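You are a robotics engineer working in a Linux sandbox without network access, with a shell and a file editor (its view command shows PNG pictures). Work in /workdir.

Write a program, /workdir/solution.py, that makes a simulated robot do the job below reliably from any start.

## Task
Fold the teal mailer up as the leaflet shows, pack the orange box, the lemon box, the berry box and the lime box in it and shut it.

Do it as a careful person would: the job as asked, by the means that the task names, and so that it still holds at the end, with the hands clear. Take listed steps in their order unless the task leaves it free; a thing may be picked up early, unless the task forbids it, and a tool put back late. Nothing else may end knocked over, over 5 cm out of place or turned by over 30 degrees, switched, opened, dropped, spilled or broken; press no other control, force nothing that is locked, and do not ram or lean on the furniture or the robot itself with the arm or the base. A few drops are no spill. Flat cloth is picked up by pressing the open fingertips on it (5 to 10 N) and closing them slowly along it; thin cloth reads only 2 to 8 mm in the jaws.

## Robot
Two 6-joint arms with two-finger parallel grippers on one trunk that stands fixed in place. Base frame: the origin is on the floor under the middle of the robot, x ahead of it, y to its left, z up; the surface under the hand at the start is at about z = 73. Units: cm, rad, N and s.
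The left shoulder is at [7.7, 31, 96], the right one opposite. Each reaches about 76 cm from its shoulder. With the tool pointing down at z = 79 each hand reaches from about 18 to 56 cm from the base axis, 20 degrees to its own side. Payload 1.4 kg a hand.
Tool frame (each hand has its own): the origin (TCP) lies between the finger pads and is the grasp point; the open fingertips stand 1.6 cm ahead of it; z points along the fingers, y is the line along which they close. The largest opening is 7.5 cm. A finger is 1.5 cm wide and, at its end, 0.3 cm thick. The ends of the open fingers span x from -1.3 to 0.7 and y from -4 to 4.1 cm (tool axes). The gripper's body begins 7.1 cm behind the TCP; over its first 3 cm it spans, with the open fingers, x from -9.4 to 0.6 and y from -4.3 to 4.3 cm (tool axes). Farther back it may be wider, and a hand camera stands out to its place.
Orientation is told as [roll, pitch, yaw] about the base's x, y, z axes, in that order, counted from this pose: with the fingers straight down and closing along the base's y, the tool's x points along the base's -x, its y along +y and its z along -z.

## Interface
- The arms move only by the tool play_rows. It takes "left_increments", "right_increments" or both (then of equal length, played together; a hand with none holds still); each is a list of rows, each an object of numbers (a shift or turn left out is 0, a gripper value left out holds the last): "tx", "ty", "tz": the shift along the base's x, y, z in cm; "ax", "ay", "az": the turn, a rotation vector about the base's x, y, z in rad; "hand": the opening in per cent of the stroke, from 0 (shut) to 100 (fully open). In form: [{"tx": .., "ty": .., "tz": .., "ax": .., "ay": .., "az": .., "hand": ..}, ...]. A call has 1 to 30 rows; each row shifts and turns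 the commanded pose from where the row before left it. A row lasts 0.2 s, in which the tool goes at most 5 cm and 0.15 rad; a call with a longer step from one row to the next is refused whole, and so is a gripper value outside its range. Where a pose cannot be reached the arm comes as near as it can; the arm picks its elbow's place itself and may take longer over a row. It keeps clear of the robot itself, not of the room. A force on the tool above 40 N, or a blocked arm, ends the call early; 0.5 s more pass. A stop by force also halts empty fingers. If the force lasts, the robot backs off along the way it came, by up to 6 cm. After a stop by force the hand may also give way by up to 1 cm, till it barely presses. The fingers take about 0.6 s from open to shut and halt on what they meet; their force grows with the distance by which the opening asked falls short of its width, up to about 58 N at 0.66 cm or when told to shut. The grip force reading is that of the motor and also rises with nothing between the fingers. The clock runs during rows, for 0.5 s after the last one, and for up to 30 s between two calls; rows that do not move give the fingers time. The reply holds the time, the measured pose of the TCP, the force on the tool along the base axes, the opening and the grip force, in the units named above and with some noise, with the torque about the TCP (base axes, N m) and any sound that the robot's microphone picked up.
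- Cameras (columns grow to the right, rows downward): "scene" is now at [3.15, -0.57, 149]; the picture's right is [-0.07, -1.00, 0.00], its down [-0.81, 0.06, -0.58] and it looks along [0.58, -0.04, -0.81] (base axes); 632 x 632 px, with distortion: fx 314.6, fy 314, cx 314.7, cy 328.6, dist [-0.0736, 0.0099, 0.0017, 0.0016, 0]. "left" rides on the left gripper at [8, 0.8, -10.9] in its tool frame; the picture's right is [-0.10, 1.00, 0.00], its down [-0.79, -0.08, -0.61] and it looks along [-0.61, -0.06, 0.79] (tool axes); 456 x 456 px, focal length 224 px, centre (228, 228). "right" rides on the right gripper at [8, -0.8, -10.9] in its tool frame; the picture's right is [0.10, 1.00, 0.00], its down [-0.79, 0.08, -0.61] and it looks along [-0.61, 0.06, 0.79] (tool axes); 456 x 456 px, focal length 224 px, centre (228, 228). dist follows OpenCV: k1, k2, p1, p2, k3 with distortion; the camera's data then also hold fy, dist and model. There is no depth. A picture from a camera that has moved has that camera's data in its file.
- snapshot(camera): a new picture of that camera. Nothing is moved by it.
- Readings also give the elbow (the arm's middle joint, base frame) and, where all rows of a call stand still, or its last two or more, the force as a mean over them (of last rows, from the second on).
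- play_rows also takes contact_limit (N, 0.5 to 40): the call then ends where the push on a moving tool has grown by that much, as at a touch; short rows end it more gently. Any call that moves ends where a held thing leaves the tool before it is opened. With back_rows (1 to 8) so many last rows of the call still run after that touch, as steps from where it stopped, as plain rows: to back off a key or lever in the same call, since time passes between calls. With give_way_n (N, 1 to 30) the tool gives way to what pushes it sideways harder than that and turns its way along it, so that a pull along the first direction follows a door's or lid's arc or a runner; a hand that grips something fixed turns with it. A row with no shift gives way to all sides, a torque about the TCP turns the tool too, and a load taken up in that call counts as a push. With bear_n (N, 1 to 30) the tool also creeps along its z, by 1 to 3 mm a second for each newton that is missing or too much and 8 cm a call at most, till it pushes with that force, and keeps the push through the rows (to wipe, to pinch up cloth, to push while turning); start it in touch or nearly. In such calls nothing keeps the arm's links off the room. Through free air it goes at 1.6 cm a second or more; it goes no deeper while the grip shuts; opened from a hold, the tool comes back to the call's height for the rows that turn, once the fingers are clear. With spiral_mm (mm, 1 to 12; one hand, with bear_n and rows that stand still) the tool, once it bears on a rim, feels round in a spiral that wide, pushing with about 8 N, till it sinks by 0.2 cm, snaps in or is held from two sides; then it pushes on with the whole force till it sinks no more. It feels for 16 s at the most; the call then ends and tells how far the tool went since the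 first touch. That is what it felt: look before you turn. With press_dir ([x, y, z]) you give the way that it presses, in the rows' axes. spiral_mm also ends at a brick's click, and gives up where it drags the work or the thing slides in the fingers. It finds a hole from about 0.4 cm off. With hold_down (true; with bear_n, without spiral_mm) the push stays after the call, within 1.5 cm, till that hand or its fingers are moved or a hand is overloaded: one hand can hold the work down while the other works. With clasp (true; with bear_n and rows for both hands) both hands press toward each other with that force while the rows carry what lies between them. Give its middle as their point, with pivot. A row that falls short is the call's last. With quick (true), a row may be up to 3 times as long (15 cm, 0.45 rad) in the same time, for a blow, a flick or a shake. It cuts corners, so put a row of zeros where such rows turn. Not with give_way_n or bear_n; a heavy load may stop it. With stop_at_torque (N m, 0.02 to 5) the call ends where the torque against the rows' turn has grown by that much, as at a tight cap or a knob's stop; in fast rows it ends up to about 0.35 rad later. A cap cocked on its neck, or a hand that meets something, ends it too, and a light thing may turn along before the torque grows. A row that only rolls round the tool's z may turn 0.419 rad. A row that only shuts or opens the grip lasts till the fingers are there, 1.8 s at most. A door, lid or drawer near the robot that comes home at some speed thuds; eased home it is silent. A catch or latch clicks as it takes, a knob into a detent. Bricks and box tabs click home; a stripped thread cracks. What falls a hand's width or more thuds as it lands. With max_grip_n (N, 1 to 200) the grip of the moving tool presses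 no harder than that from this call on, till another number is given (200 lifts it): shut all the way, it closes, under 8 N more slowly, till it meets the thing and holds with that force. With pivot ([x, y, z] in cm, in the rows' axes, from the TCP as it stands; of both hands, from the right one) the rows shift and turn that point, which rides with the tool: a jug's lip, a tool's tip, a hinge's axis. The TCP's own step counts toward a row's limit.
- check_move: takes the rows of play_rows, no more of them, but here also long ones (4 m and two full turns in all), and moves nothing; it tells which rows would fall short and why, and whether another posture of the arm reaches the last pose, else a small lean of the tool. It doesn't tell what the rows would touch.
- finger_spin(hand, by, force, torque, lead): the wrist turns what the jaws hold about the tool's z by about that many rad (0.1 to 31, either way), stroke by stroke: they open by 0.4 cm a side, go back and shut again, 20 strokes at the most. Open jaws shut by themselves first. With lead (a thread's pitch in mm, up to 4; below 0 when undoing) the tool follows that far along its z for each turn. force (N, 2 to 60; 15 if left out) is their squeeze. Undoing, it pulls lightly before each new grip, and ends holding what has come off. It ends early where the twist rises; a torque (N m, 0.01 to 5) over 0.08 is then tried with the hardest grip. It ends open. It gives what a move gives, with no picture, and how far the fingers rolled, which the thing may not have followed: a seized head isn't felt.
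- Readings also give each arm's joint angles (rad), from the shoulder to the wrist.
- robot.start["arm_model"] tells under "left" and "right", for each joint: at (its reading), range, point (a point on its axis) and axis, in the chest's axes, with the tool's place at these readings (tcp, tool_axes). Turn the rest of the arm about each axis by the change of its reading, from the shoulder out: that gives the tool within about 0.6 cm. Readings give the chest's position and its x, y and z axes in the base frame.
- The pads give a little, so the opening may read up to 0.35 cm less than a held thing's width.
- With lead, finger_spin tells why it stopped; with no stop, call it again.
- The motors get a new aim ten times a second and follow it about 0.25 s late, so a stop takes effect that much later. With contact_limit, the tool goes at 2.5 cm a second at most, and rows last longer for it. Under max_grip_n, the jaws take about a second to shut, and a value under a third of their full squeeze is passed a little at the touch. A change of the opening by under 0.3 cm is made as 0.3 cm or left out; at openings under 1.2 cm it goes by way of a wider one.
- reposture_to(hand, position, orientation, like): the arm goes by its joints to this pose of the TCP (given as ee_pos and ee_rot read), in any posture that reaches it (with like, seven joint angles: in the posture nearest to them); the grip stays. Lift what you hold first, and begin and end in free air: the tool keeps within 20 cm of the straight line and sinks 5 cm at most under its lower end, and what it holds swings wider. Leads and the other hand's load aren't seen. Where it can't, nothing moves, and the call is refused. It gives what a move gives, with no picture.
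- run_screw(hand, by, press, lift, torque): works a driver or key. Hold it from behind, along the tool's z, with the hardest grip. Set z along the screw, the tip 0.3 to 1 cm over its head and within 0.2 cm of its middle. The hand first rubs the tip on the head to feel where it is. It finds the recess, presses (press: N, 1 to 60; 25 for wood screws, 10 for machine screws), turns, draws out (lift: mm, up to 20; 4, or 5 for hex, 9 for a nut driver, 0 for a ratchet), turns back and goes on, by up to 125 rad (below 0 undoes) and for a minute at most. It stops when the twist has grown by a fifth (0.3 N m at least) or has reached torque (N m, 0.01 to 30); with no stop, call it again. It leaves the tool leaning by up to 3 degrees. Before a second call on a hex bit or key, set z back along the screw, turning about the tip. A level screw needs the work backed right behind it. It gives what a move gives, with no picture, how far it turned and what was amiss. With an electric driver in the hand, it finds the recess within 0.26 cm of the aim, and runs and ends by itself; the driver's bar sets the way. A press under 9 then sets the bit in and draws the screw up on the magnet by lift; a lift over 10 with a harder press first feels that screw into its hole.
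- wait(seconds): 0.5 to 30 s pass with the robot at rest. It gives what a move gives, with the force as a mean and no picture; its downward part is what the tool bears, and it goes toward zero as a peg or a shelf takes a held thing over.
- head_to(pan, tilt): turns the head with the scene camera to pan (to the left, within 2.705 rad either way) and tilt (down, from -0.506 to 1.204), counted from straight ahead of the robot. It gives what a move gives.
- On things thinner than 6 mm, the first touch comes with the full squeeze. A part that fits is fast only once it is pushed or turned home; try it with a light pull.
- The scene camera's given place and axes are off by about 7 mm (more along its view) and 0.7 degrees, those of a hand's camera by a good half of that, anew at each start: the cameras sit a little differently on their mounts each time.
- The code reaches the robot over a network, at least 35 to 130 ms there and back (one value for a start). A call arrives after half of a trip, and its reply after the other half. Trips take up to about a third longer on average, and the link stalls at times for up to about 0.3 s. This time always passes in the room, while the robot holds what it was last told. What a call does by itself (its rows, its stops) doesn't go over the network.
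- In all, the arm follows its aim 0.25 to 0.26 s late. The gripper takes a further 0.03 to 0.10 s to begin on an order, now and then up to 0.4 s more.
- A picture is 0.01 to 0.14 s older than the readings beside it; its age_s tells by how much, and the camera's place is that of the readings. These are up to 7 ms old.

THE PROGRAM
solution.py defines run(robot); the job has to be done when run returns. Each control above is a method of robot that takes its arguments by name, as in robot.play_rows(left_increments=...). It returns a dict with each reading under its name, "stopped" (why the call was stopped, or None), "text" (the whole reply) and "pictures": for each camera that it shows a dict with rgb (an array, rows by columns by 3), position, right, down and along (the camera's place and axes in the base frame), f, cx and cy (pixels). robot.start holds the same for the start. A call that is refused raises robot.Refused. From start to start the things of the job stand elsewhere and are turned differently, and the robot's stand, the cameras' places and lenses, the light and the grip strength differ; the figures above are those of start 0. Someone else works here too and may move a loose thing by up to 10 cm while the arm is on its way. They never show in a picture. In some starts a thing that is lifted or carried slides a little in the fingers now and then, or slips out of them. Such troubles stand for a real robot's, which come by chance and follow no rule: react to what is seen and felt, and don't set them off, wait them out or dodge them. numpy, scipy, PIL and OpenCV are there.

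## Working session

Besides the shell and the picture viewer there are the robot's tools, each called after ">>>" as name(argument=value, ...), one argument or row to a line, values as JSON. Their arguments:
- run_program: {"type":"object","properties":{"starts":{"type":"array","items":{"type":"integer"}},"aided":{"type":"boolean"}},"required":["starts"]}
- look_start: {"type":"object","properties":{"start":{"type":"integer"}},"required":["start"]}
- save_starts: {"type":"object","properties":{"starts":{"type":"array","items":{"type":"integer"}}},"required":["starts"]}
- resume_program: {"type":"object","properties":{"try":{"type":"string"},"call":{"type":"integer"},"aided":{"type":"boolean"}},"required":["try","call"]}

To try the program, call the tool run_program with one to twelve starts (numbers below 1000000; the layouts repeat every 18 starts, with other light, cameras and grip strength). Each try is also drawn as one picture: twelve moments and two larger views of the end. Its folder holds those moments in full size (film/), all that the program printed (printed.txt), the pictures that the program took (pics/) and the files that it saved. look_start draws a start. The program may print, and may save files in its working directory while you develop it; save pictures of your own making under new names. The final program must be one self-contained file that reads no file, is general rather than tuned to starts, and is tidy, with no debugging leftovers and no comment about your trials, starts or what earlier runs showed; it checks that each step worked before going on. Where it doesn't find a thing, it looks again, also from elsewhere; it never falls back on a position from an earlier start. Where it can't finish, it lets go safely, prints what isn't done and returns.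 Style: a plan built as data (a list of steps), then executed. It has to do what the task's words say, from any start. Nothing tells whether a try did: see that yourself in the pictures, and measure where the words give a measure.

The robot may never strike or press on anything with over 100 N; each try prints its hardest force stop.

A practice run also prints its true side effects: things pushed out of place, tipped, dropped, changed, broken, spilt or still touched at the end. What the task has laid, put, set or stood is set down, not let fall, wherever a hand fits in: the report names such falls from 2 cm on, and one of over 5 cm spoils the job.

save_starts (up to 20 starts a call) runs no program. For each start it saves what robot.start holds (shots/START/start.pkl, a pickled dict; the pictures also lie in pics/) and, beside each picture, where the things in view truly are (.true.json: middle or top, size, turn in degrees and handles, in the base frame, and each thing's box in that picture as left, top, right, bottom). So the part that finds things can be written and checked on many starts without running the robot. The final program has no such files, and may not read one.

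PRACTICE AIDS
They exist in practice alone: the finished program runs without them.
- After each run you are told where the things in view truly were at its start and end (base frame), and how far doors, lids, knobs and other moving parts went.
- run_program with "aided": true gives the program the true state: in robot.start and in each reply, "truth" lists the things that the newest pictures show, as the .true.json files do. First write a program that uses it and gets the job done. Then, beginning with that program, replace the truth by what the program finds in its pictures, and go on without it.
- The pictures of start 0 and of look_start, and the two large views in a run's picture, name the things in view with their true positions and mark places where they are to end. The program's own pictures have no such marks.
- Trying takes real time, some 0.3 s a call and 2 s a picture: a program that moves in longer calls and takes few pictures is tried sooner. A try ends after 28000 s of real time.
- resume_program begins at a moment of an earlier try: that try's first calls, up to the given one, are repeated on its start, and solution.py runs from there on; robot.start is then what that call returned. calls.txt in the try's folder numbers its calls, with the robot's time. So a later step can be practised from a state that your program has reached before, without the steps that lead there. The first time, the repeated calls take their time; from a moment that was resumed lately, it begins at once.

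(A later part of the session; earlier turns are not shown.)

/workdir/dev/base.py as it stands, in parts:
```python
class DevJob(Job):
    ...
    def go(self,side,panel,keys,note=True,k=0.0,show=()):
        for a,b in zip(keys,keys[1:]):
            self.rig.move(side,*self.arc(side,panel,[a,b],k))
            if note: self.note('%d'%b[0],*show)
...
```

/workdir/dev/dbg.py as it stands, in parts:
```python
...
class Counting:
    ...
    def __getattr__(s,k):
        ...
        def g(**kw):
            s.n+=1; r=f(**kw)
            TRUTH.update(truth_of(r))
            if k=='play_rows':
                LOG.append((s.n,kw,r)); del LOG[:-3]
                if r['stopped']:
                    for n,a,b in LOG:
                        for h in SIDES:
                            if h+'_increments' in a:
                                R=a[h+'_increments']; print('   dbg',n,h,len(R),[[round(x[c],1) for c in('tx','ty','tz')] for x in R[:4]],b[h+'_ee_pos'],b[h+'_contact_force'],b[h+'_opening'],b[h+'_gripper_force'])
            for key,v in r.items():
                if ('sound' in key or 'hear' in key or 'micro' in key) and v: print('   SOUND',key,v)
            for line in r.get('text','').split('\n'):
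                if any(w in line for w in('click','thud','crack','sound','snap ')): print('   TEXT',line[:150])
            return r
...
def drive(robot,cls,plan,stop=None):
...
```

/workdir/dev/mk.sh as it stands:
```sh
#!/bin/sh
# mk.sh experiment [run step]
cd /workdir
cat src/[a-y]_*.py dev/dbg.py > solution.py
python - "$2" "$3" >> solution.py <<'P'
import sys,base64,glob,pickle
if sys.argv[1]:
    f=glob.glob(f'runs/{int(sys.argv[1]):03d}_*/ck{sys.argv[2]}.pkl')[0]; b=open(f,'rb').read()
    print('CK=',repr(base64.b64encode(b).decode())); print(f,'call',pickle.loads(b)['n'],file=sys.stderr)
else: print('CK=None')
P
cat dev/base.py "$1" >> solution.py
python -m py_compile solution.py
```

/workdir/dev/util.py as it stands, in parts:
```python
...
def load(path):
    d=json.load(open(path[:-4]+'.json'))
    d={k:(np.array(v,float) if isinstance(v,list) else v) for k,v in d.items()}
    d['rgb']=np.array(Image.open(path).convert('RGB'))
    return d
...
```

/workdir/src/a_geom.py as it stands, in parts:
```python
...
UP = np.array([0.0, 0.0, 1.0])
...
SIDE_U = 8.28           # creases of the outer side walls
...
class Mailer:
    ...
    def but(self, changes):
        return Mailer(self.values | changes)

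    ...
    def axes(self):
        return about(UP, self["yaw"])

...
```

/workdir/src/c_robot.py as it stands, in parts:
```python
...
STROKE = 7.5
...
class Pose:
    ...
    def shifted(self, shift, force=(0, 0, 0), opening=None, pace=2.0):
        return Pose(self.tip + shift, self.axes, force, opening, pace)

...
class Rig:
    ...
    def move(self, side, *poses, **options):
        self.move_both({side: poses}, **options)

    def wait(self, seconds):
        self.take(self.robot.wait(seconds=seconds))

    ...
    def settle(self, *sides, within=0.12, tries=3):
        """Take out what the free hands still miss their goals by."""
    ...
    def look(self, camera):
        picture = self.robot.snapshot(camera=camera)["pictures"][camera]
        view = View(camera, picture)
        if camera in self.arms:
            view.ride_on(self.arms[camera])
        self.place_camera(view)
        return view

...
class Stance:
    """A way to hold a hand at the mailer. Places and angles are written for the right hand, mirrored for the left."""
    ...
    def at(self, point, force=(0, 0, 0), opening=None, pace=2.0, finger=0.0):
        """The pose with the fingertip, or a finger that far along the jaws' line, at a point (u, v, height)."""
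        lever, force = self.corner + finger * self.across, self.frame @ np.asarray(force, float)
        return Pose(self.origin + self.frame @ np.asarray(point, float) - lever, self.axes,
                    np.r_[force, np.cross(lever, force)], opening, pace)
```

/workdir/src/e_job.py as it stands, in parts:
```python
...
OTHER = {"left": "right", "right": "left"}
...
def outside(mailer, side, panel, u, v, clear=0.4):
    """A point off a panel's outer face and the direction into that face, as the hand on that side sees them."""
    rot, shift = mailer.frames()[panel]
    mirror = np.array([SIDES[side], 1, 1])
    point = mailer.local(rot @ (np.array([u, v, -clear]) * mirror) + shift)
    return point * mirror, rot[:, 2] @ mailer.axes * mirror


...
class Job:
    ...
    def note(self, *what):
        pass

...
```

```bash
cd /workdir && cat dev/off.py dev/k.py dev/crop.py; cat src/b_vision.py src/d_cal.py
```

```text
import pickle,sys
exec(''.join(open(f'/workdir/{f}').read() for f in ('src/a_geom.py','src/b_vision.py','src/c_robot.py','src/d_cal.py','src/e_job.py','dev/dbg.py')))
START=pickle.load(open('/workdir/shots/0/start.pkl','rb'))
ARMS={h:Arm(START,h) for h in SIDES}
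from scipy.spatial import cKDTree
def _box(x0,x1,y0,y1,s0,s1,h=0.6):
    g=lambda a,b:np.linspace(a,b,max(2,int((b-a)/h)+1))
    P=np.stack(np.meshgrid(g(x0,x1),g(y0,y1),g(s0,s1),indexing='ij'),-1)
    k=np.zeros(P.shape[:3],bool); k[[0,-1]]=k[:,[0,-1]]=k[:,:,[0,-1]]=True
    return P[k]
def _finger():
    P=[]
    for s in np.arange(0,8.71,0.3):
        w=np.interp(s,[0,5.1,6.2,6.9],[1.1,4.6,6.6,9.9]); t=np.interp(s,[0,2,3.5,5,7,8.7],[.25,.55,1.0,1.7,2.7,2.9])
        for x in np.linspace(0.55-w,0.55,int(w/.35)+2): P+=[(x,0,s),(x,t,s)]
        for y in np.arange(.3,t,.35): P+=[(.55,y,s),(.55-w,y,s)]
    return np.array(P)
FING=_finger()
_a=np.linspace(0,2*np.pi,20,endpoint=False)
PARTS={'body':_box(-9.4,.6,-4.5,4.5,8.7,11.5),'motor':np.array([(-4.4+3*np.cos(a),3*np.sin(a),s) for a in _a for s in np.arange(11.5,19,1)]),
 'cam':np.vstack([_box(6.5,9.8,-2,2,11,14.2),_box(-1,7,-.4,.4,12.3,13)])}
_sph=unit(np.random.default_rng(0).normal(size=(80,3)))
def cloud(h,pose,op,near=None):
    f=lambda P:pose.tip+(P*[1,1,-1])@pose.axes.T
    C={k:f(v) for k,v in PARTS.items()}
    F=np.vstack([FING+[0,op/2,0],FING*[1,-1,1]-[0,op/2,0]])
    C['tip']=f(F[F[:,2]<1.6]); C['fing']=f(F[F[:,2]>=1.6])
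    q=ARMS[h].solve(pose,near,margin=0.0)
    if q is not None:
        p=ARMS[h].chain.links(q)[2]
        C['wrist']=np.vstack([c+3.8*_sph for c in (p[3],p[4],p[5],(p[3]+p[4])/2,(p[4]+p[5])/2)])
        C['arm']=np.vstack([p[k]+t*(p[k+1]-p[k])+3.5*_sph[:40] for k in (1,2) for t in np.linspace(0,1,8)])
    return C,q
def pdist(P,name,fr):
    rot,sh=fr[name]; L=(P-sh)@rot; O=PANELS[name][3][:,:2]; A,B=O,np.roll(O,-1,0); d=B-A
    t=np.clip(((L[:,None,:2]-A)*d).sum(-1)/(d*d).sum(-1),0,1); e=np.linalg.norm(L[:,None,:2]-A-t[...,None]*d,axis=-1).min(1)
    c=((A[:,1]>L[:,1:2])!=(B[:,1]>L[:,1:2]))&(L[:,:1]<A[:,0]+(L[:,1:2]-A[:,1])*d[:,0]/(d[:,1]+1e-12))
    return np.hypot(np.where(c.sum(1)%2==1,0,e),L[:,2])
def check(m,hands,tag='',lim=0.6,quiet=False):
    "hands: side -> (pose, opening)"
    fr=m.frames(); out=[]; Cs={}
    for h,(pose,op) in hands.items():
        C,q=cloud(h,pose,op); Cs[h]=C
        if q is None: out.append(f'{h[0]}:UNREACH')
        else:
            lo,hi=ARMS[h].chain.limits.T; lo=lo.copy(); lo[2]=.35; mg=np.degrees(np.minimum(q-lo,hi-q))
            if mg.min()<8: out.append(f'{h[0]}:j{mg.argmin()}={mg.min():.0f}')
        for k,P in C.items():
            z=P[:,2].min()-TABLE_Z
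            if k not in('tip','fing') and z<2 or k=='fing' and z<0.3: out.append(f'{h[0]}.{k}-table {z:.1f}')
            if k in('wrist','motor','body','cam'):
                d=np.hypot(np.maximum(P[:,0]-16,0),np.maximum(np.abs(P[:,2]-89)-1.5,0)).min()
                if d<3: out.append(f'{h[0]}.{k}-plate {d:.1f}')
            if k=='tip': continue
            for n in PANELS:
                d=pdist(P,n,fr).min()
                if d<lim: out.append(f"{h[0]}.{k}-{''.join(w[0] for w in n.split()) if ' ' in n else n} {d:.1f}")
    if len(Cs)==2:
        d=cKDTree(np.vstack(list(Cs['left'].values()))).query(np.vstack(list(Cs['right'].values())))[0].min()
        if d<4: out.append(f'HANDS {d:.1f}')
    if not quiet: print(tag,'; '.join(out) or 'ok')
    return Cs,out
def draw(scenes,path='/tmp/g.png',sc=7):
    rows=[]
    for m,hands in scenes:
        Cs,_=check(m,hands,quiet=True); row=[]
        for ia,ib,ca,cb in((0,2,0,12),(1,2,0,12),(0,1,0,0)):
            im=np.full((46*sc if 0 else 40*sc,56*sc,3),255,np.uint8)
            px=lambda P:np.round(np.c_[(m.local(P)[:,ia]-ca+28)*sc,(20-m.local(P)[:,ib]+cb)*sc]).astype(np.int32)
            for h,C in Cs.items():
                for k,P in C.items():
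                    if k!='arm':
                        for p in px(P): cv2.circle(im,tuple(map(int,p)),0,(200,0,0) if h=='left' else (0,0,200),-1)
            for O in m.outlines().values(): cv2.polylines(im,[px(O)],True,(0,130,0),1)
            row.append(im)
        rows.append(np.hstack(row))
    cv2.imwrite(path,np.vstack(rows)[...,::-1])
def hp(m,h,p,yaw=0,pitch=0,lean=0,toward=90,op=0,finger=0):
    return Stance(m,h,yaw,pitch,lean,toward).at(p,finger=finger),op
import json,glob
from PIL import Image
def loadpic(path):
    d=json.load(open(path[:-4]+'.json')); d['rgb']=np.array(Image.open(path).convert('RGB')); return d
def loadview(path,start,arms,near=None):
    cam=path[:-4].split('_')[-1]; pic=loadpic(path); v=View(cam,pic)
    if cam!='scene':
        p0=start['pictures'][cam]; v0=View(cam,p0); a=arms[cam]
        t,R=a.chain.pose(np.array(start[f'{cam}_joint angles'])[JOINTS])
        Rm=R.T@v0.axes; pm=R.T@(v0.position-t)
        Rt=v.axes@Rm.T; a.joints,miss=a.chain.solve(v.position-Rt@pm,Rt,MIDDLE); a.lead=np.zeros(6); v.ride_on(a)
    return v
def overlay(v,m,sc=1):
    im=cv2.resize(v.rgb,None,fx=sc,fy=sc,interpolation=cv2.INTER_CUBIC)
    for O in m.outlines().values():
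        D=np.vstack([np.linspace(a,b,8) for a,b in zip(O,np.roll(O,-1,0))])
        if ((D-v.position)@v.axes[:,2]).min()>1: cv2.polylines(im,[np.round(((v.project(D)+.5)*sc-.5)*16).astype(np.int32)],True,(255,0,0),1,cv2.LINE_AA,4)
    return im
class Fake:
    def __init__(s,start): s.start=start
exec(open('/workdir/dev/off.py').read())
m=Mailer(dict(x=38.5,y=0,yaw=-90,back=85,front=84)).but({'right wing':22})
def sweep(m,side,panel,K,other=None,op=0):
    for k in K:
        mm=m.but({panel:k[0]}); p,_=outside(mm,side,panel,*k[1:4])
        H={side:(Stance(mm,side,*k[4:]).at(p),op)}
        if other: H[OTHER[side]]=other
        check(mm,H,f'{k[0]} {p.round(1)}',lim=.3)
def score(mm,side,pose,op,panel,skip=(),wings=(0,25)):
    C,q=cloud(side,pose,op)
    if q is None: return -9,'reach'
    lo,hi=ARMS[side].chain.limits.T; lo=lo.copy(); lo[2]=.35
    S={'joint':np.degrees(np.minimum(q-lo,hi-q)).min()/5}
    P=np.vstack([C[k][::3] for k in('body','cam','motor')]+[C['fing'][::4]]); 
    S['table']=min(C[k][:,2].min() for k in('body','cam','motor','wrist'))-TABLE_Z-.5
    W=np.vstack([C[k] for k in('wrist','motor','body','cam')]); S['plate']=np.hypot(np.maximum(W[:,0]-16,0),np.maximum(np.abs(W[:,2]-89)-1.5,0)).min()-2
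    fr=mm.frames()
    for n in PANELS:
        if n not in skip and n!=panel and n!='floor' and not n.startswith(OTHER[side]) and not(n.split()[-1] in('outer','rim','inner') and mm[side+' outer']==0): S[n]=pdist(P,n,fr).min()
    k=min(S,key=S.get); return S[k],k
import sys
from PIL import Image
# crop.py x0 y0 x1 y1 scale cols files...
x0,y0,x1,y1=map(int,sys.argv[1:5]); sc=float(sys.argv[5]); cols=int(sys.argv[6]); fs=sys.argv[7:]
w,h=int((x1-x0)*sc),int((y1-y0)*sc)
out=Image.new('RGB',(w*cols,h*((len(fs)+cols-1)//cols)))
for i,f in enumerate(fs): out.paste(Image.open(f).convert('RGB').crop((x0,y0,x1,y1)).resize((w,h),Image.BICUBIC),(i%cols*w,i//cols*h))
out.save('/tmp/g.png')


# ---------------------------------------------------------------- pictures

class View:
    """A picture, with its camera's place and the colour measures that the searches use."""

    def __init__(self, camera, picture):
        self.camera, self.joints, self.rgb = camera, None, picture["rgb"]
        self.position = np.array(picture["position"], float)
        axes = np.array([picture["right"], picture["down"], picture["along"]], float).T
        self.axes = Rotation.from_matrix(axes).as_matrix()
        self.told = (self.position, self.axes)
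        self.focal = np.array([picture["f"], picture.get("fy", picture["f"])], float)
        self.centre = np.array([picture["cx"], picture["cy"]], float)
        self.dist = np.array(picture.get("dist", np.zeros(5)), float)
        self.smooth = cv2.GaussianBlur(self.rgb.astype(np.float32), (0, 0), 0.7)
        red, green, blue = np.moveaxis(self.smooth + 4, 2, 0)
        self.cyan = np.minimum(np.log(green / red), np.log(blue / red))
        self.yellow = np.minimum(np.log(green / blue), np.log(red / blue))
        self.contrast = blue - red

    def ride_on(self, arm):
        """Keep the camera's place in the tool's frame, with the angles that the joints had."""
        tcp, tool = arm.chain.pose(arm.joints)
        self.told = ((self.position - tcp) @ tool, tool.T @ self.axes)
        self.joints = arm.joints - BACKLASH * arm.lead / FRICTION

    def project(self, points):
        local = (np.asarray(points, float) - self.position) @ self.axes
        depth = np.maximum(local[..., 2], 1e-3)
        x, y = np.clip(local[..., 0] / depth, -1.5, 1.5), np.clip(local[..., 1] / depth, -1.5, 1.5)
        k1, k2, p1, p2, k3 = self.dist
        r2 = x * x + y * y
        gain = 1 + r2 * (k1 + r2 * (k2 + r2 * k3))
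        bent = np.stack([x * gain + 2 * p1 * x * y + p2 * (r2 + 2 * x * x),
                         y * gain + p1 * (r2 + 2 * y * y) + 2 * p2 * x * y], -1)
        return bent * self.focal + self.centre

    def sample(self, image, pixels, outside=0.0):
        return map_coordinates(image, [pixels[..., 1], pixels[..., 0]], order=1, cval=outside)

    def from_above(self, image, xs, ys, z):
        """The image as it would look on the level plane z, rows along xs and columns along ys."""
        grid = np.stack(np.broadcast_arrays(xs[:, None], ys[None, :], z), -1)
        pixels = self.project(grid).astype(np.float32)
        return cv2.remap(image, pixels[..., 0], pixels[..., 1], cv2.INTER_LINEAR)


TEAL, WOOD = 0.33, 0.28         # least cyan of the mailer, least yellow of the table


def find_blank(view):
    """The flat blank's rough place in a scene picture, and the share of it that shows as teal."""
    cell, reach = 0.5, 26
    xs, ys = np.arange(-10, 95, cell), np.arange(-60, 60, cell)
    teal = view.from_above((view.cyan > TEAL).astype(np.float32), xs, ys, TABLE_Z)
    wood = view.from_above((view.yellow > WOOD).astype(np.float32), xs, ys, TABLE_Z)
    size = int(2 * reach / cell) + 1
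    best = (-np.inf, None)
    for yaw in range(-180, 180, 4):
        shape = np.zeros((size, size), np.uint8)
        for outline in Mailer({"x": reach, "y": reach, "yaw": yaw}).outlines().values():
            cv2.fillPoly(shape, [np.round(outline[:, 1::-1] / cell).astype(np.int32)], 1)
        rim = cv2.dilate(shape, np.ones((9, 9))) - shape
        score = (cv2.matchTemplate(teal - wood, shape.astype(np.float32), cv2.TM_CCORR)
                 - cv2.matchTemplate(teal, rim.astype(np.float32), cv2.TM_CCORR)) / shape.sum()
        i, j = np.unravel_index(score.argmax(), score.shape)
        if score[i, j] > best[0]:
            best = (score[i, j], Mailer({"x": xs[i] + reach, "y": ys[j] + reach, "yaw": float(yaw)}))
    return best[1], best[0]


def _edge_points(spacing=0.45):
    """For each panel, points along its outline and the outward direction there."""
    result = {}
    for name, (_, _, _, outline) in PANELS.items():
        points, outward = [], []
        for a, b in zip(outline, np.roll(outline, -1, 0)):
            length = np.linalg.norm(b - a)
            if length > 0.9:
                for t in np.linspace(0.35 / length, 1 - 0.35 / length, int(length / spacing)):
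                    points.append(a + t * (b - a))
                    outward.append(np.cross(b - a, UP) / length)
        result[name] = (np.array(points), np.array(outward))
    return result


EDGES = _edge_points()


class Edges:
    """Points of the mailer's outline, each matched to a place in one picture."""

    def __init__(self, view, mailer, reach):
        self.view = view
        frames = mailer.frames()
        cover = np.zeros(view.cyan.shape, np.uint8)
        for outline in mailer.outlines().values():
            if ((outline - view.position) @ view.axes[:, 2]).min() > 1:
                cv2.fillPoly(cover, [np.round(view.project(outline) * 16).astype(np.int32)], 1, shift=4)
        self.matches = {}
        steps = np.arange(-reach - 2.5, reach + 2.6, 0.5)
        for name, (flat, outward) in EDGES.items():
            rot, shift = frames[name]
            points = flat @ rot.T + shift
            pixels = view.project(points)
            along = view.project(points + 0.05 * np.cross(UP, outward) @ rot.T) - pixels
            normal = unit(along[:, ::-1] * [1, -1] + 1e-9)
            normal *= np.sign(((view.project(points + 0.05 * outward @ rot.T) - pixels) * normal).sum(1))[:, None]
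            face = np.sign(((view.project(points + 0.05 * rot[:, 2]) - pixels) * normal).sum(1))
            flat = flat + face[:, None] * UP * CARD / 2
            pixels = view.project(flat @ rot.T + shift)
            free = sum(view.sample(cover, pixels + k * normal, 1) for k in (2.5, 4.0)) == 0
            line = pixels[:, None] + steps[:, None] * normal[:, None]
            cyan, yellow, contrast = (view.sample(image, line) for image in (view.cyan, view.yellow, view.contrast))
            drop = contrast[:, 4:-6] - contrast[:, 6:-4]
            peak = (drop >= contrast[:, 3:-7] - contrast[:, 5:-5]) & (drop > contrast[:, 5:-5] - contrast[:, 7:-3])
            found = peak & (cyan[:, :-10] > TEAL) & (yellow[:, 10:] > WOOD) & (drop > 0.2 * (contrast[:, :-10] - contrast[:, 10:]))
            pick = np.where(found, np.abs(steps[5:-5]), np.inf).argmin(1)
            keep = free & found.any(1) & ((points - view.position) @ view.axes[:, 2] > 3)
            if keep.any():
                window = np.take_along_axis(contrast, pick[:, None] + np.arange(1, 10), 1)
                weight = np.maximum(-np.diff(window, axis=1), 0) ** 2 + 1e-9
                offset = steps[pick + 5] + weight @ np.arange(-1.75, 1.8, 0.5) / weight.sum(1)
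                self.matches[name] = (flat[keep], (pixels + offset[:, None] * normal)[keep], normal[keep])

    def misses(self, frames):
        """Distances (px) of the matched places from the outline."""
        if not self.matches:
            return np.zeros(0)
        points = np.vstack([flat @ frames[name][0].T + frames[name][1] for name, (flat, _, _) in self.matches.items()])
        pixels, normals = (np.vstack([match[k] for match in self.matches.values()]) for k in (1, 2))
        return ((self.view.project(points) - pixels) * normals).sum(1)


def soften(misses, scale):
    """Residuals whose squares sum to a Cauchy loss."""
    return np.sign(misses) * np.sqrt(np.log1p((misses / scale) ** 2))


def fit_outline(views, unpack, spreads, reaches, extra=lambda x: []):
    """Fit parameters (about zero, with these spreads) to the mailer's outline in the pictures.

    unpack(x) places the views' cameras and returns the mailer. Gives x and each view's misses.
    """
    x = np.zeros(len(spreads))
    for reach in reaches:
        mailer = unpack(x)
        edges = [Edges(view, mailer, reach) for view in views]
        scale = max(0.6, reach / 5)

        def residuals(x):
            frames = unpack(x).frames()
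            return np.concatenate([0.6 * soften(e.misses(frames), scale) for e in edges] + [x / spreads, extra(x)])

        x = least_squares(residuals, x, x_scale=spreads, max_nfev=6).x
    frames = unpack(x).frames()
    return x, [e.misses(frames) for e in edges]


FINGERTIPS = np.array([[0.5, -4.03, 1.6], [0.5, 4.03, 1.6]])      # open, tool frame


def fingertip_misses(views):
    """Where the open fingertips show in one hand's pictures, as a function of its camera's mount error."""
    view = copy.copy(views[0])
    bright = np.max([other.smooth.max(2) for other in views], 0)
    position, axes = view.position, view.axes = view.told
    found = []
    for tip in FINGERTIPS:
        column, row = view.project(tip).astype(int)
        patch = cv2.resize(bright[row - 20:row + 40, column - 30:column + 30], None, fx=4, fy=4)
        dark = np.percentile(patch, 3)
        mask = patch < dark + 0.4 * (np.percentile(patch[:120], 50) - dark)
        _, labels, stats, _ = cv2.connectedComponentsWithStats(mask.astype(np.uint8))
        rows, columns = np.nonzero(labels == 1 + stats[1:, cv2.CC_STAT_AREA].argmax())
        top = np.array([columns[rows < rows.min() + 8].mean(), rows.min()])
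        found.append((top + 0.5) / 4 - 0.5 + [column - 30, row - 20])

    def misses(mount):
        view.position, view.axes = position + mount[:3], turn(mount[3:]) @ axes
        return (view.project(FINGERTIPS) - found).ravel()

    return misses


def calibrate(rig, views, mailer):
    """Fit the blank's place and the arms' and cameras' errors to pictures of the flat blank."""
    arms = list(rig.arms.values())
    tips = [fingertip_misses([view for view in views if view.camera == arm.side]) for arm in arms]
    per_arm = np.r_[[0.02] * 6, 0.8, 0.5, 0.4, 0.012, 0.012, [0.3] * 3, [0.006] * 3]
    spreads = np.r_[3.0, 3.0, 5.0, [0.6] * 3, [0.01] * 3, per_arm, per_arm]

    def unpack(x):
        rig.scene_error = x[3:9]
        for arm, errors in zip(arms, x[9:].reshape(2, -1)):
            arm.true, arm.mount = arm.chain.adjusted(errors[:6], errors[6:9], errors[9:11]), errors[11:]
        for view in views:
            rig.place_camera(view)
        return mailer.but({"x": mailer["x"] + x[0], "y": mailer["y"] + x[1], "yaw": mailer["yaw"] + x[2]})

    def fingertips(_):
        return np.concatenate([4 * soften(misses(arm.mount), 1.5) for arm, misses in zip(arms, tips)])

    x, misses = fit_outline(views, unpack, spreads, [24, 14, 8, 4, 2.5, 2], fingertips)
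    return unpack(x), misses
```

View /workdir/start0/pics/000_scene.png

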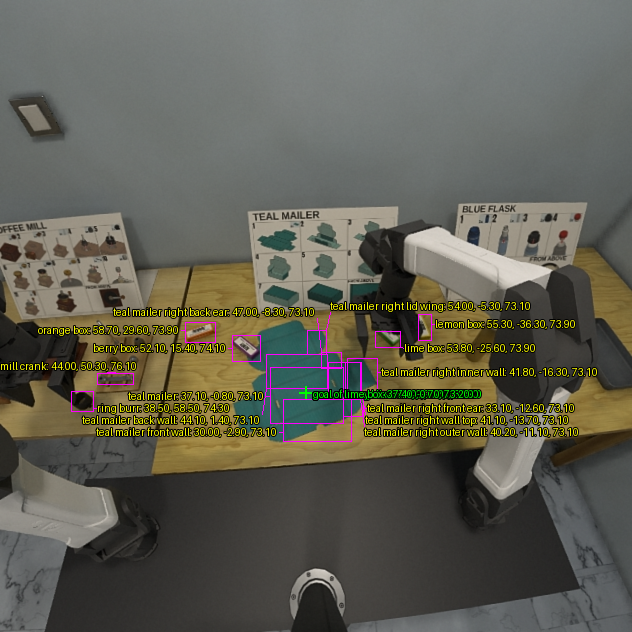

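```bash
cd /workdir && cat runs/048*/printed.txt | cut -c1-220; echo ----; cat runs/049*/printed.txt | cut -c1-220; ls runs/048*/ runs/048*/pics runs/049*/pics | head -80
```

```text
[34 c190] ramp right right inner
 p32 o6.5>6.5 a9.1 p32 o6.5>6.4 a14.8 p32 o6.5>4.7 a6 -> 6
   see x=37.7 y=0.2 yaw=-84 ri=6 rfe=85.7 rbe=82 rw=22.4 front=77.4 back=76
 p32 o6.8>6.7 a14.9 p32 o6.8>6.4 a23.5 p32 o6.8>5.9 a31.5 -> 14.6
   see x=37.8 y=0.2 yaw=-84 ri=14.6 rfe=85.7 rbe=82 rw=22.3 front=77.5 back=76
[35 c214] rest right [36 c215] see    see x=37.8 y=0.2 yaw=-84 ri=14.6 rfe=85.7 rbe=82 rw=22.3 front=77.5 back=76 lbe=82.4
[37 c216] hold left (3.3, 0) [38 c217] roll right
   in  R(17.3 -1.1 0.2|0.3 -0.1 -0.1 o0.0 g0 F1 2 1) 2 2.2 16.6 85.7 82 77.5 76
   20/32  R(15.0 -1.2 3.2|0.1 -0.2 -0.3 o0.0 g0 F1 3 -2) 20.2 6.8 21.9 85.7 82 77.5 76
       ro=20.3 rr=6.8 ri=21.9 rfe=85.7 rbe=82 front=77.5 back=76
   50/42  R(11.9 -0.7 6.8|0.1 -0.1 -0.2 o0.0 g0 F2 2 -1) 56 6 21.2 85.7 81.9 77.5 76
       ro=56 rr=6 ri=21.2 rfe=85.7 rbe=81.9 front=77.5 back=76
   78/55  R(7.6 -0.6 7.6|0.1 -0.1 -0.2 o0.0 g0 F0 2 -0) 89.3 5.8 21.1 89.2 89.2 77.5 76
       ro=89.3 rr=5.8 ri=21.1 rfe=89.2 rbe=89.2 front=77.5 back=76
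   93/72  R(7.2 -0.6 5.0|0.2 -0.1 -0.1 o5.5 g1 F1 1 1) 93.8 29.4 39.2 106.3 nan 77.4 75.9
       ro=93.8 rr=29.8 ri=39.2 rfe=106.4 rbe=104.7 front=77.4 back=75.9
   92/95  R(6.8 -0.6 4.6|0.2 -0.1 -0.1 o4.2 g0 F1 -0 0) 91.4 53.7 42.2 95.7 96.6 77.4 75.9
       ro=91.4 rr=53.7 ri=42.2 rfe=95.7 rbe=96.6 front=77.4 back=75.9
   90/125  R(6.6 -0.3 3.8|-0.1 0.2 0.1 o3.2 g0 F2 -2 1) 88.6 64.7 59.3 90.6 nan 77.4 76.1
       ro=88.6 rr=64.7 ri=59.3 rfe=90.6 rbe=96.6 front=77.4 back=76.1
   90/155  R(7.3 -0.1 2.9|-0.1 0.4 0.3 o1.9 g1 F2 -2 3) 89.3 56.9 96.5 90.2 nan 77.4 76.2
       ro=89.3 rr=56.8 ri=96.6 rfe=90.2 rbe=96.6 front=77.4 back=76.3
   90/178  R(7.9 -0.0 2.8|-0.1 0.5 0.5 o0.7 g13 F-1 -2 6) 90.3 56.4 119.7 90.7 nan 77.7 76.6
       ro=90.3 rr=56.4 ri=119.7 rfe=90.7 rbe=96.6 front=77.7 back=76.7
   squeezed  R(7.9 -0.0 2.8|-0.1 0.5 0.5 o0.6 g30 F-0 -1 6) 90.2 57 122.2 89.9 nan 78.2 77.1
[39 c248] withdraw left [40 c250] rest right [41 c251] see    see x=37.9 y=0.1 yaw=-84 ri=66.1 rr=32.8 ro=50.4 rfe=85.7 rbe=82.2 rw=22.3 front=78.3 back=77.3 lbe=82.4 lfe=83.8
[42 call 252] end
----
[38 c217] roll right
   in  R(17.5 -0.8 0.2|0.5 0.2 -0.1 o0.0 g0 F2 3 0) 1.3 2.6 17.4 85.7 nan 77.5 76
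   90/125  R(6.8 -0.4 4.0|-0.1 0.2 0.1 o3.2 g0 F1 -1 2) 86.1 18.7 105.5 88.4 88.3 77.4 76
   90/155  R(7.2 -0.4 2.3|-0.2 0.2 -0.1 o2.2 g1 F-1 0 3) 90.4 23.3 128.4 89.9 89.9 77.4 76.4
   dbg 226 right 5 [[-0.3, -0.2, -1.0], [-0.0, -0.0, -0.2], [0.0, -0.0, -0.1], [0.0, -0.0, -0.1]] [37.32, -6.9, 78.29] [-1.0, -1.2, 1.6] 3.24 0.4
   dbg 227 right 5 [[0.0, -0.0, -0.4], [-0.1, -0.1, -0.4], [-0.1, -0.2, -0.4], [-0.1, -0.2, -0.4]] [37.35, -7.19, 76.65] [0.2, 0.8, 2.6] 2.22 0.9
   dbg 228 right 5 [[-0.4, -0.7, -0.6], [-0.6, -0.5, -0.6], [-0.2, -0.1, -0.3], [-0.1, -0.2, -0.2]] [37.5, -7.82, 76.23] [0.7, -0.6, 0.2] 0.92 7.3
TROUBLE a move was cut short: stopped in row 5 (right hand): the hel stopped in row 5 (right hand): the held thing left the tool; the commanded pose is now the measured one
runs/048_start5/:
calls.txt
ck34.pkl
ck35.pkl
ck36.pkl
ck37.pkl
ck38.pkl
ck39.pkl
ck40.pkl
ck41.pkl
ck42.pkl
film
film.png
pics
printed.txt
solution.py

runs/048_start5/pics:
236_scene.json
236_scene.png
248_scene.json
248_scene.png
260_scene.json
260_scene.png
262_scene.json
262_scene.png
269_right.json
269_right.png
270_scene.json
270_scene.png
272_right.json
272_right.png
273_scene.json
273_scene.png
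275_right.json
275_right.png
276_scene.json
276_scene.png
278_right.json
278_right.png
279_scene.json
279_scene.png
281_right.json
281_right.png
282_scene.json
282_scene.png
284_right.json
284_right.png
285_scene.json
285_scene.png
287_right.json
287_right.png
288_scene.json
288_scene.png
290_right.json
290_right.png
291_scene.json
291_scene.png
294_right.json
294_right.png
298_scene.json
298_scene.pngls: cannot access 'runs/049*/pics': No such file or directory
```

```bash
cd /workdir && python - <<'P'
import json,pickle
s=pickle.load(open('shots/0/start.pkl','rb'))
import glob
f=glob.glob('shots/0/*scene*.true.json')+glob.glob('shots/0/pics/*scene*.true.json')
d=json.load(open(f[0]))
d=d if isinstance(d,list) else d.get('things',d)
for t in d:
    if 'mailer' in t['name'] or 'lime' in t['name']: print({k:v for k,v in t.items() if k!='box'})
P
python dev/crop.py 0 0 456 456 0.9 3 runs/048*/pics/{281,284,287,290,294}_right.png runs/048*/pics/278_right.png
```

```text
{'name': 'teal mailer', 'centre': [37.1, -0.8, 73.1], 'size': [16.5, 9.8, 0.2], 'yaw': -73.0, 'tilt': 0, 'foot_top_z': [73.0, 73.2]}
{'name': 'teal mailer inside', 'top': [37.4, -0.7, 73.2], 'size': [12.6, 7.2], 'yaw': -73.0}
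{'name': 'lime box', 'centre': [53.8, -25.6, 73.9], 'size': [8.2, 3.2, 1.8], 'yaw': -147.0, 'tilt': 0, 'foot_top_z': [73.0, 74.8]}
{'name': 'teal mailer right front ear', 'centre': [33.1, -12.6, 73.1], 'handles': [[34.0, -14.0, 73.1]], 'moves': 'turns', 'axis': [-0.96, -0.29, 0.0], 'pivot': [32.3, -10.7, 73.1], 'now': -0.0, 'shut_open': [90.0, 0.0]}
{'name': 'teal mailer right inner wall', 'centre': [41.8, -16.3, 73.1], 'handles': [[42.3, -17.9, 73.1]], 'moves': 'turns', 'axis': [-0.96, -0.29, 0.0], 'pivot': [41.1, -13.9, 73.1], 'now': -0.0, 'shut_open': [90.0, 0.0]}
{'name': 'teal mailer right wall top', 'centre': [41.1, -13.7, 73.1], 'moves': 'turns', 'axis': [-0.96, -0.29, 0.0], 'pivot': [41.0, -13.5, 73.1], 'now': -0.0, 'shut_open': [90.0, 0.0]}
{'name': 'teal mailer right outer wall', 'centre': [40.2, -11.1, 73.1], 'moves': 'turns', 'axis': [-0.96, -0.29, 0.0], 'pivot': [39.5, -8.7, 73.1], 'now': -0.0, 'shut_open': [90.0, 0.0]}
{'name': 'teal mailer right back ear', 'centre': [47.0, -8.3, 73.1], 'handles': [[47.1, -10.0, 73.1]], 'moves': 'turns', 'axis': [-0.96, -0.29, 0.0], 'pivot': [46.6, -6.3, 73.1], 'now': 0.0, 'shut_open': [90.0, 0.0]}
{'name': 'teal mailer front wall', 'centre': [30.0, -2.9, 73.1], 'moves': 'turns', 'axis': [-0.29, 0.96, 0.0], 'pivot': [32.4, -2.2, 73.1], 'now': -0.0, 'shut_open': [90.0, 0.0]}
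{'name': 'teal mailer back wall', 'centre': [44.1, 1.4, 73.1], 'moves': 'turns', 'axis': [0.29, -0.96, 0.0], 'pivot': [41.7, 0.7, 73.1], 'now': -0.0, 'shut_open': [90.0, 0.0]}
{'name': 'teal mailer right lid wing', 'centre': [54.0, -5.3, 73.1], 'handles': [[55.4, -6.5, 73.1]], 'moves': 'turns', 'axis': [-0.96, -0.29, 0.0], 'pivot': [53.2, -3.6, 73.1], 'now': 0.0, 'shut_open': [90.0, 0.0]}
```

View /tmp/g.png

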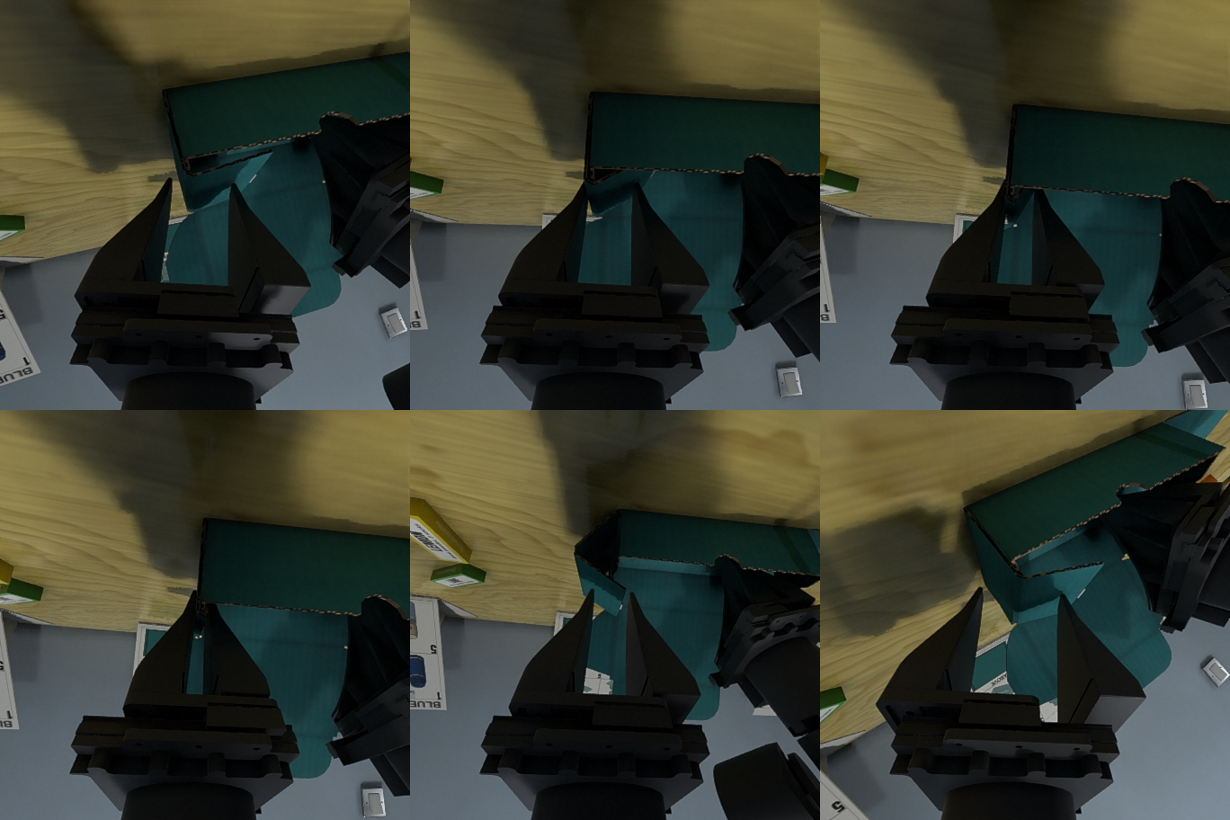

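```bash
cd /workdir && tail -32 runs/048*/solution.py | cut -c1-260; grep -n "" runs/048*/calls.txt | tail -40 | cut -c1-120 | head -40
```

```text
        t={}
        for c in cams or ('scene',): self.rig.look(c); t.update(truth_of(self.rig.reply))
        print('   peek',brief(t))
    def set(self,d): self.mailer=self.mailer.but(d)
# outer, fold, along the inner, clear, pitch, lean, gap of the second finger to the wall
KS=[(3,22,1.9,.5,0,55,None),(20,32,2.1,.35,0,55,None),(50,42,2.6,.25,8,56,None),(78,55,3.0,.15,22,52,None),(93,72,3.3,.1,34,36,.6),(92,95,3.3,.1,38,18,.1),(90,125,3.3,.1,38,3,0),(90,155,3.2,.05,38,0,0),(90,178,3.1,0,38,0,0)]
def side_pose(m,side,key,v=-1.0):
    outer,fold,along,clear,pitch,lean,room=key
    mm=m.but({f'{side} outer':outer,f'{side} rim':fold/2,f'{side} inner':fold/2})
    p,n=outside(mm,side,f'{side} inner',13.76+along,v,clear); p[2]=max(p[2],.3)
    op=0 if room is None else (SIDE_U+.1+room-p[0])/np.cos(np.radians(lean))
    return mm,Stance(m,side,-90,pitch,lean,180).at(p,n*min(.9,.3+outer/120),op,.7,-op/2),op
def roll(self,side):
    rig,m=self.rig,self.mailer
    st=Stance(m,side,-90,0,55,180)
    rig.move(side,st.at([21.5,-1,6],opening=0,pace=None),st.at([20.5,-1,1.0]),max_grip_n=200); rig.settle(side)
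    rig.move(side,st.at([20,-1,.3],-.5*UP,pace=.4),st.at([17,-1,.3],-.5*UP,pace=.6))
    P=(f'{side} outer',f'{side} rim',f'{side} inner',f'{side} front ear',f'{side} back ear','front','back')
    self.note('in',*P)
    K=np.array([[-9 if x is None else x for x in k] for k in KS],float)
    for a,b in zip(K,K[1:]):
        poses=[]
        for t in np.linspace(0,1,6)[1:]:
            k=list(a+t*(b-a)); k[-1]=None if b[-1]<0 else (b[-1] if a[-1]<0 else k[-1])
            poses.append(side_pose(m,side,k)[1])
        rig.move(side,*poses); rig.look(side); rig.look('scene'); self.note('%d/%d'%tuple(b[:2]),*P); print('      ',brief({k:TRUTH[k] for k in P if k in TRUTH}))
    g=rig.arms[side].goal
    rig.move(side,*[g.shifted(0,opening=0)]*5,max_grip_n=30); self.note('squeezed',*P)
    rig.move(side,*[g.shifted(0,opening=2.5)]*3,g.shifted(-7*g.axes[:,2])); rig.look(side)
DevJob.roll=roll
PLAN=[()]*34+[('ramp','right','right inner',(13.5,-.3),0,5.08,32,39),('rest','right'),('see',),('hold','left',(3.3,0),(-90,34,16,180),0,14),('roll','right'),('withdraw','left'),('rest','right'),('see',)]
def run(robot): drive(robot,DevJob,PLAN)
213:213 452.4 s play_rows
214:214 452.4 s snapshot
215:215 455.2 s play_rows
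216:216 455.3 s snapshot
217:217 460.4 s play_rows
218:218 464.0 s play_rows
219:219 464.7 s play_rows
220:220 465.5 s play_rows
221:221 467.7 s play_rows
222:222 469.7 s play_rows
223:223 469.7 s snapshot
224:224 469.8 s snapshot
225:225 472.5 s play_rows
226:226 472.5 s snapshot
227:227 472.6 s snapshot
228:228 475.2 s play_rows
229:229 475.3 s snapshot
230:230 475.4 s snapshot
231:231 477.4 s play_rows
232:232 477.5 s snapshot
233:233 477.5 s snapshot
234:234 479.7 s play_rows
235:235 479.7 s snapshot
236:236 479.8 s snapshot
237:237 481.9 s play_rows
238:238 482.0 s snapshot
239:239 482.1 s snapshot
240:240 483.7 s play_rows
241:241 483.8 s snapshot
242:242 483.8 s snapshot
243:243 485.4 s play_rows
244:244 485.5 s snapshot
245:245 485.6 s snapshot
246:246 487.2 s play_rows
247:247 489.4 s play_rows
248:248 489.4 s snapshot
249:249 492.0 s play_rows
250:250 495.2 s play_rows
251:251 498.2 s play_rows
252:252 498.2 s snapshot
```

```bash
cd /workdir && cat > dev/x5.py <<'P'
# outer, fold, along the inner, clear, pitch, lean, gap of the second finger to the wall
KS=[(3,22,1.9,.5,0,50,None),(20,32,2.1,.35,0,50,None),(50,42,2.6,.25,8,54,None),(78,55,3.0,.15,22,52,None),(93,72,3.3,.1,34,36,.6),(92,95,3.3,.1,38,18,.1),(90,125,3.3,.1,38,3,0),(90,155,3.2,.05,38,0,0),(90,172,3.1,0,38,0,0)]
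def side_pose(m,side,key,v=-1.0):
    outer,fold,along,clear,pitch,lean,room=key
    mm=m.but({f'{side} outer':outer,f'{side} rim':fold/2,f'{side} inner':fold/2})
    p,n=outside(mm,side,f'{side} inner',13.76+along,v,clear); p[2]=max(p[2],.3)
    op=0 if room is None else (SIDE_U+.1+room-p[0])/np.cos(np.radians(lean))
    return mm,Stance(m,side,-90,pitch,lean,180).at(p,n*min(.9,.3+outer/120),op,.7,-op/2),op
def tol(rig,side,*poses,**k):
    try: rig.move(side,*poses,**k)
    except Trouble as e:
        print('   stop:',str(e)[-90:]); rig.move(side,poses[-1],**k)
def roll(self,side):
    rig,m=self.rig,self.mailer
    st=Stance(m,side,-90,0,50,180)
    rig.move(side,st.at([21.5,-1,6],opening=0,pace=None),st.at([20.5,-1,1.0]),max_grip_n=200); rig.settle(side)
    rig.move(side,st.at([20,-1,.3],-.5*UP,pace=.4),st.at([17,-1,.3],-.5*UP,pace=.6))
    P=(f'{side} outer',f'{side} rim',f'{side} inner',f'{side} front ear',f'{side} back ear','front','back')
    K=np.array([[-9 if x is None else x for x in k] for k in KS],float)
    for a,b in zip(K,K[1:]):
        poses=[]
        for t in np.linspace(0,1,6)[1:]:
            k=list(a+t*(b-a)); k[-1]=None if b[-1]<0 else (b[-1] if a[-1]<0 else k[-1])
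            poses.append(side_pose(m,side,k)[1])
        tol(rig,side,*poses); b[1]>60 and self.note('%d/%d'%tuple(b[:2]),*P)
def squeeze(self,side):
    rig=self.rig
    P=(f'{side} outer',f'{side} rim',f'{side} inner',f'{side} front ear',f'{side} back ear','front','back')
    g=rig.arms[side].goal
    for grip,down in ((5,0),(5,8),(5,14),(10,14),(10,20),(20,26)):
        tol(rig,side,*[g.shifted(0,-down*UP,opening=0)]*5,max_grip_n=grip); self.note('squeezed %d %d'%(grip,down),*P)
    rig.look(side)
    tol(rig,side,*[g.shifted(0,opening=2.5)]*3,g.shifted(-7*g.axes[:,2])); rig.look(side)
DevJob.roll=roll; DevJob.squeeze=squeeze
PLAN=[()]*38+[('roll','right'),('squeeze','right'),('withdraw','left'),('rest','right'),('see',)]
def run(robot): drive(robot,DevJob,PLAN)
P
sed -i 's/for n,a,b in LOG:/for n,a,b in LOG[-1:]:/' dev/dbg.py
sh dev/mk.sh dev/x5.py 48 38
```

```text
runs/048_start5/ck38.pkl call 217
```

>>> resume_program(
  try="048_start5",
  call=217,
  aided=true,
)

```text
start 5: the program ran to its end; ended at 493 s after 19 calls; force stops 0; side effects: sampler is still touched; sampler right side is still touched; sampler right inner is still touched; picture: runs/050_start5/film.png
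truly, at the start (base frame, cm): teal mailer middle [37.2, 0.6, 73.1], turned -57.0 degrees; orange box middle [46.4, 32.7, 73.9], turned 145.0 degrees; teal mailer inside top [37.6, 0.8, 73.2], turned -57.0 degrees; lemon box middle [54.5, -17.8, 73.9], turned -93.0 degrees; berry box middle [61.9, 18.7, 73.9], turned -51.0 degrees; lime box middle [52.3, -29.8, 73.9], turned 125.0 degrees; teal mailer left outer wall middle [31.4, 9.7, 73.1], turned to -0.0 degrees (shut 90.0, open 0.0); teal mailer left wall top middle [29.9, 12.0, 73.1], turned to -0.0 degrees (shut 90.0, open 0.0); teal mailer left inner wall middle [28.5, 14.3, 73.1], turned to -0.0 degrees (shut 90.0, open 0.0); teal mailer left back ear middle [37.9, 13.1, 73.1], turned to 0.0 degrees (shut 90.0, open 0.0); teal mailer left front ear middle [25.7, 5.3, 73.1], turned to -0.0 degrees (shut 90.0, open 0.0); teal mailer back wall middle [43.5, 4.6, 73.1], turned to -0.0 degrees (shut 90.0, open 0.0); teal mailer front wall middle [31.0, -3.3, 73.1], turned to 0.0 degrees (shut 90.0, open 0.0); teal mailer left lid wing middle [44.7, 16.4, 73.1], turned to 0.0 degrees (shut 90.0, open 0.0); flask cup middle [47.5, -60.0, 89.6], turned -90.0 degrees; teal mailer lid middle [49.6, 8.5, 73.1], turned to -0.0 degrees (shut 90.0, open 0.0)
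truly, at the end (base frame, cm): teal mailer middle [37.8, 0.2, 73.1], turned -84.0 degrees; orange box middle [46.4, 32.7, 73.9], turned 145.0 degrees; teal mailer inside top [38.2, 0.2, 73.2], turned -84.0 degrees; berry box middle [61.9, 18.7, 73.9], turned -51.0 degrees; lime box middle [52.3, -29.8, 73.9], turned 125.0 degrees; teal mailer right front ear middle [35.4, -8.2, 75.8], turned to 89.9 degrees (shut 90.0, open 0.0); teal mailer right outer wall middle [38.7, -8.0, 75.6], turned to 90.4 degrees (shut 90.0, open 0.0); teal mailer right inner wall middle [38.7, -7.6, 75.9], turned to 124.7 degrees (shut 90.0, open 0.0); teal mailer right wall top middle [38.7, -7.8, 78.2], turned to 54.8 degrees (shut 90.0, open 0.0); teal mailer left back ear middle [40.2, 8.8, 75.8], turned to 82.4 degrees (shut 90.0, open 0.0); teal mailer front wall middle [32.5, -0.4, 75.5], turned to 79.2 degrees (shut 90.0, open 0.0); teal mailer left outer wall middle [36.6, 10.9, 73.1], turned to 0.1 degrees (shut 90.0, open 0.0); teal mailer back wall middle [43.2, 0.8, 75.6], turned to 79.1 degrees (shut 90.0, open 0.0); teal mailer left wall top middle [36.3, 13.6, 73.1], turned to -0.5 degrees (shut 90.0, open 0.0); teal mailer right lid wing middle [44.8, -8.2, 83.0], turned to 22.3 degrees (shut 90.0, open 0.0); teal mailer lid middle [44.5, 0.9, 82.7], turned to 0.5 degrees (shut 90.0, open 0.0)
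truly, parts that move: teal mailer left outer wall turns from 90 (shut) to 0 (open) degrees: -0 at the start, -0 to 0.1 on the way, 0.1 at the end; teal mailer left wall top turns from 90 (shut) to 0 (open) degrees: -0 at the start, -0.5 to -0 on the way, -0.5 at the end; teal mailer left inner wall turns from 90 (shut) to 0 (open) degrees: -0 at the start, -0 to 0.5 on the way, 0.5 at the end; teal mailer left back ear turns from 90 (shut) to 0 (open) degrees: 0 at the start, 0 to 82.4 on the way, 82.4 at the end; teal mailer left front ear turns from 90 (shut) to 0 (open) degrees: -0 at the start, -0 to 83.8 on the way, 83.8 at the end; teal mailer back wall turns from 90 (shut) to 0 (open) degrees: -0 at the start, -0 to 79.1 on the way, 79.1 at the end; teal mailer front wall turns from 90 (shut) to 0 (open) degrees: 0 at the start, 0 to 79.2 on the way, 79.2 at the end; teal mailer left lid wing turns from 90 (shut) to 0 (open) degrees: 0 at the start, 0 to 0.1 on the way, 0.1 at the end
[38 c217] roll right
   93/72  R(7.0 -0.5 5.4|0.1 0.1 0.3 o5.5 g0 F1 1 -0) 93.2 23.8 40.3 103.2 101.8 77.4 75.9
   92/95  R(6.5 -0.4 5.1|-0.1 0.2 0.3 o4.2 g0 F1 -1 0) 92 45.2 42.6 97.5 96.8 77.4 75.9
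   90/125  R(6.6 -0.2 4.1|-0.2 0.4 0.4 o3.2 g1 F1 -2 2) 89.2 65.2 53.6 92.4 93.4 77.4 76.1
   90/155  R(7.1 0.1 3.3|-0.3 0.6 0.6 o2.0 g1 F1 -1 3) 90.4 56.4 92.9 93.5 93.3 77.5 76.3
   90/172  R(7.7 0.1 3.2|-0.2 0.7 0.8 o1.1 g8 F0 -2 7) 90.8 52.8 113.5 92.4 92.6 77.6 76.6
[39 c230] squeeze right
   squeezed 5 0  R(7.7 0.1 3.2|-0.2 0.7 0.8 o1.1 g7 F1 -2 6) 90.7 52.3 114.6 91.9 92.1 77.9 77.1
   squeezed 5 8  R(7.8 -0.0 2.9|-0.1 0.5 0.5 o1.0 g5 F1 1 9) 90 53.8 115.5 90.1 90.2 78.2 77.5
   squeezed 5 14  R(8.0 -1.4 0.8|0.1 -0.9 -1.6 o1.0 g3 F-2 4 5) 89.9 53.6 120.9 89.4 89.5 78.5 78.1
   squeezed 10 14  R(8.1 -1.7 0.6|0.2 -1.1 -1.8 o0.6 g11 F-2 3 8) 90.4 54.7 124.8 89.9 89.9 79 78.6
   stop: a move was cut short: out of reach
TROUBLE a move was cut short: out of reach out of reach, approached as far as the arm can: row 1 (row 1: the arm would meet the robot's body; short by 2.2 cm and 0.087 rad)
```

```bash
cd /workdir && cat > dev/x4.py <<'P'
KB=[(-26,11.6,6.0,.5,187,-31,8,-90),(0,11.6,6.0,.4,187,-31,8,-90),(25,11.6,6.0,.4,187,-31,-8,-90),(60,11.6,6.0,.3,187,-29,-27,-90),(90,11.6,5.95,.3,187,-27,-31,-90),(134,11.6,5.75,.4,187,-24,-31,-90)]
KF=[(-26,11.6,-6.0,.5,187,-24,22,90),(0,11.6,-6.0,.4,187,-24,22,90),(25,11.6,-6.0,.4,187,-24,18,90),(60,11.6,-6.0,.3,187,-24,10,90),(90,11.6,-5.95,.3,187,-24,5,90),(134,11.6,-5.75,.4,187,-24,0,90)]
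def ear(self,side,which):
    rig=self.rig; self.mailer=m=self.mailer.but({which:88}); K=KB if which=='back' else KF; panel=f'{side} {which} ear'
    p,_=outside(m.but({panel:K[0][0]}),side,panel,*K[0][1:4]); st=Stance(m,side,*K[0][4:])
    rig.move(side,st.at(p+[5,0,6],opening=0,pace=None),st.at(p+[2,0,1]),st.at(p,pace=1)); rig.settle(side); self.note('in',panel,which)
    self.go(side,panel,K[:2],0,.045); self.go(side,panel,K[1:],1,.045,(panel,which)); rig.wait(6)
    B=[K[5],(90,*K[5][1:4],*K[4][4:]),(66,*K[5][1:4],*K[4][4:])]
    self.go(side,panel,B,1,0,(panel,which))
    g=rig.arms[side].goal; rig.move(side,g.shifted(st.frame@[3,0,2]),g.shifted(st.frame@[6,0,7])); self.note('out',panel,which)
DevJob.ear=ear
PLAN=[()]*21
for s in ('right',):
    PLAN+=[('hold',OTHER[s],(17.3,0),(0,38,0,90),STROKE,22),('ear',s,'back'),('ear',s,'front'),('withdraw',OTHER[s]),('rest',s),('see',)]
def run(robot): drive(robot,DevJob,PLAN)
P
sh dev/mk.sh dev/x4.py 44 21
```

```text
runs/044_start5/ck21.pkl call 129
```

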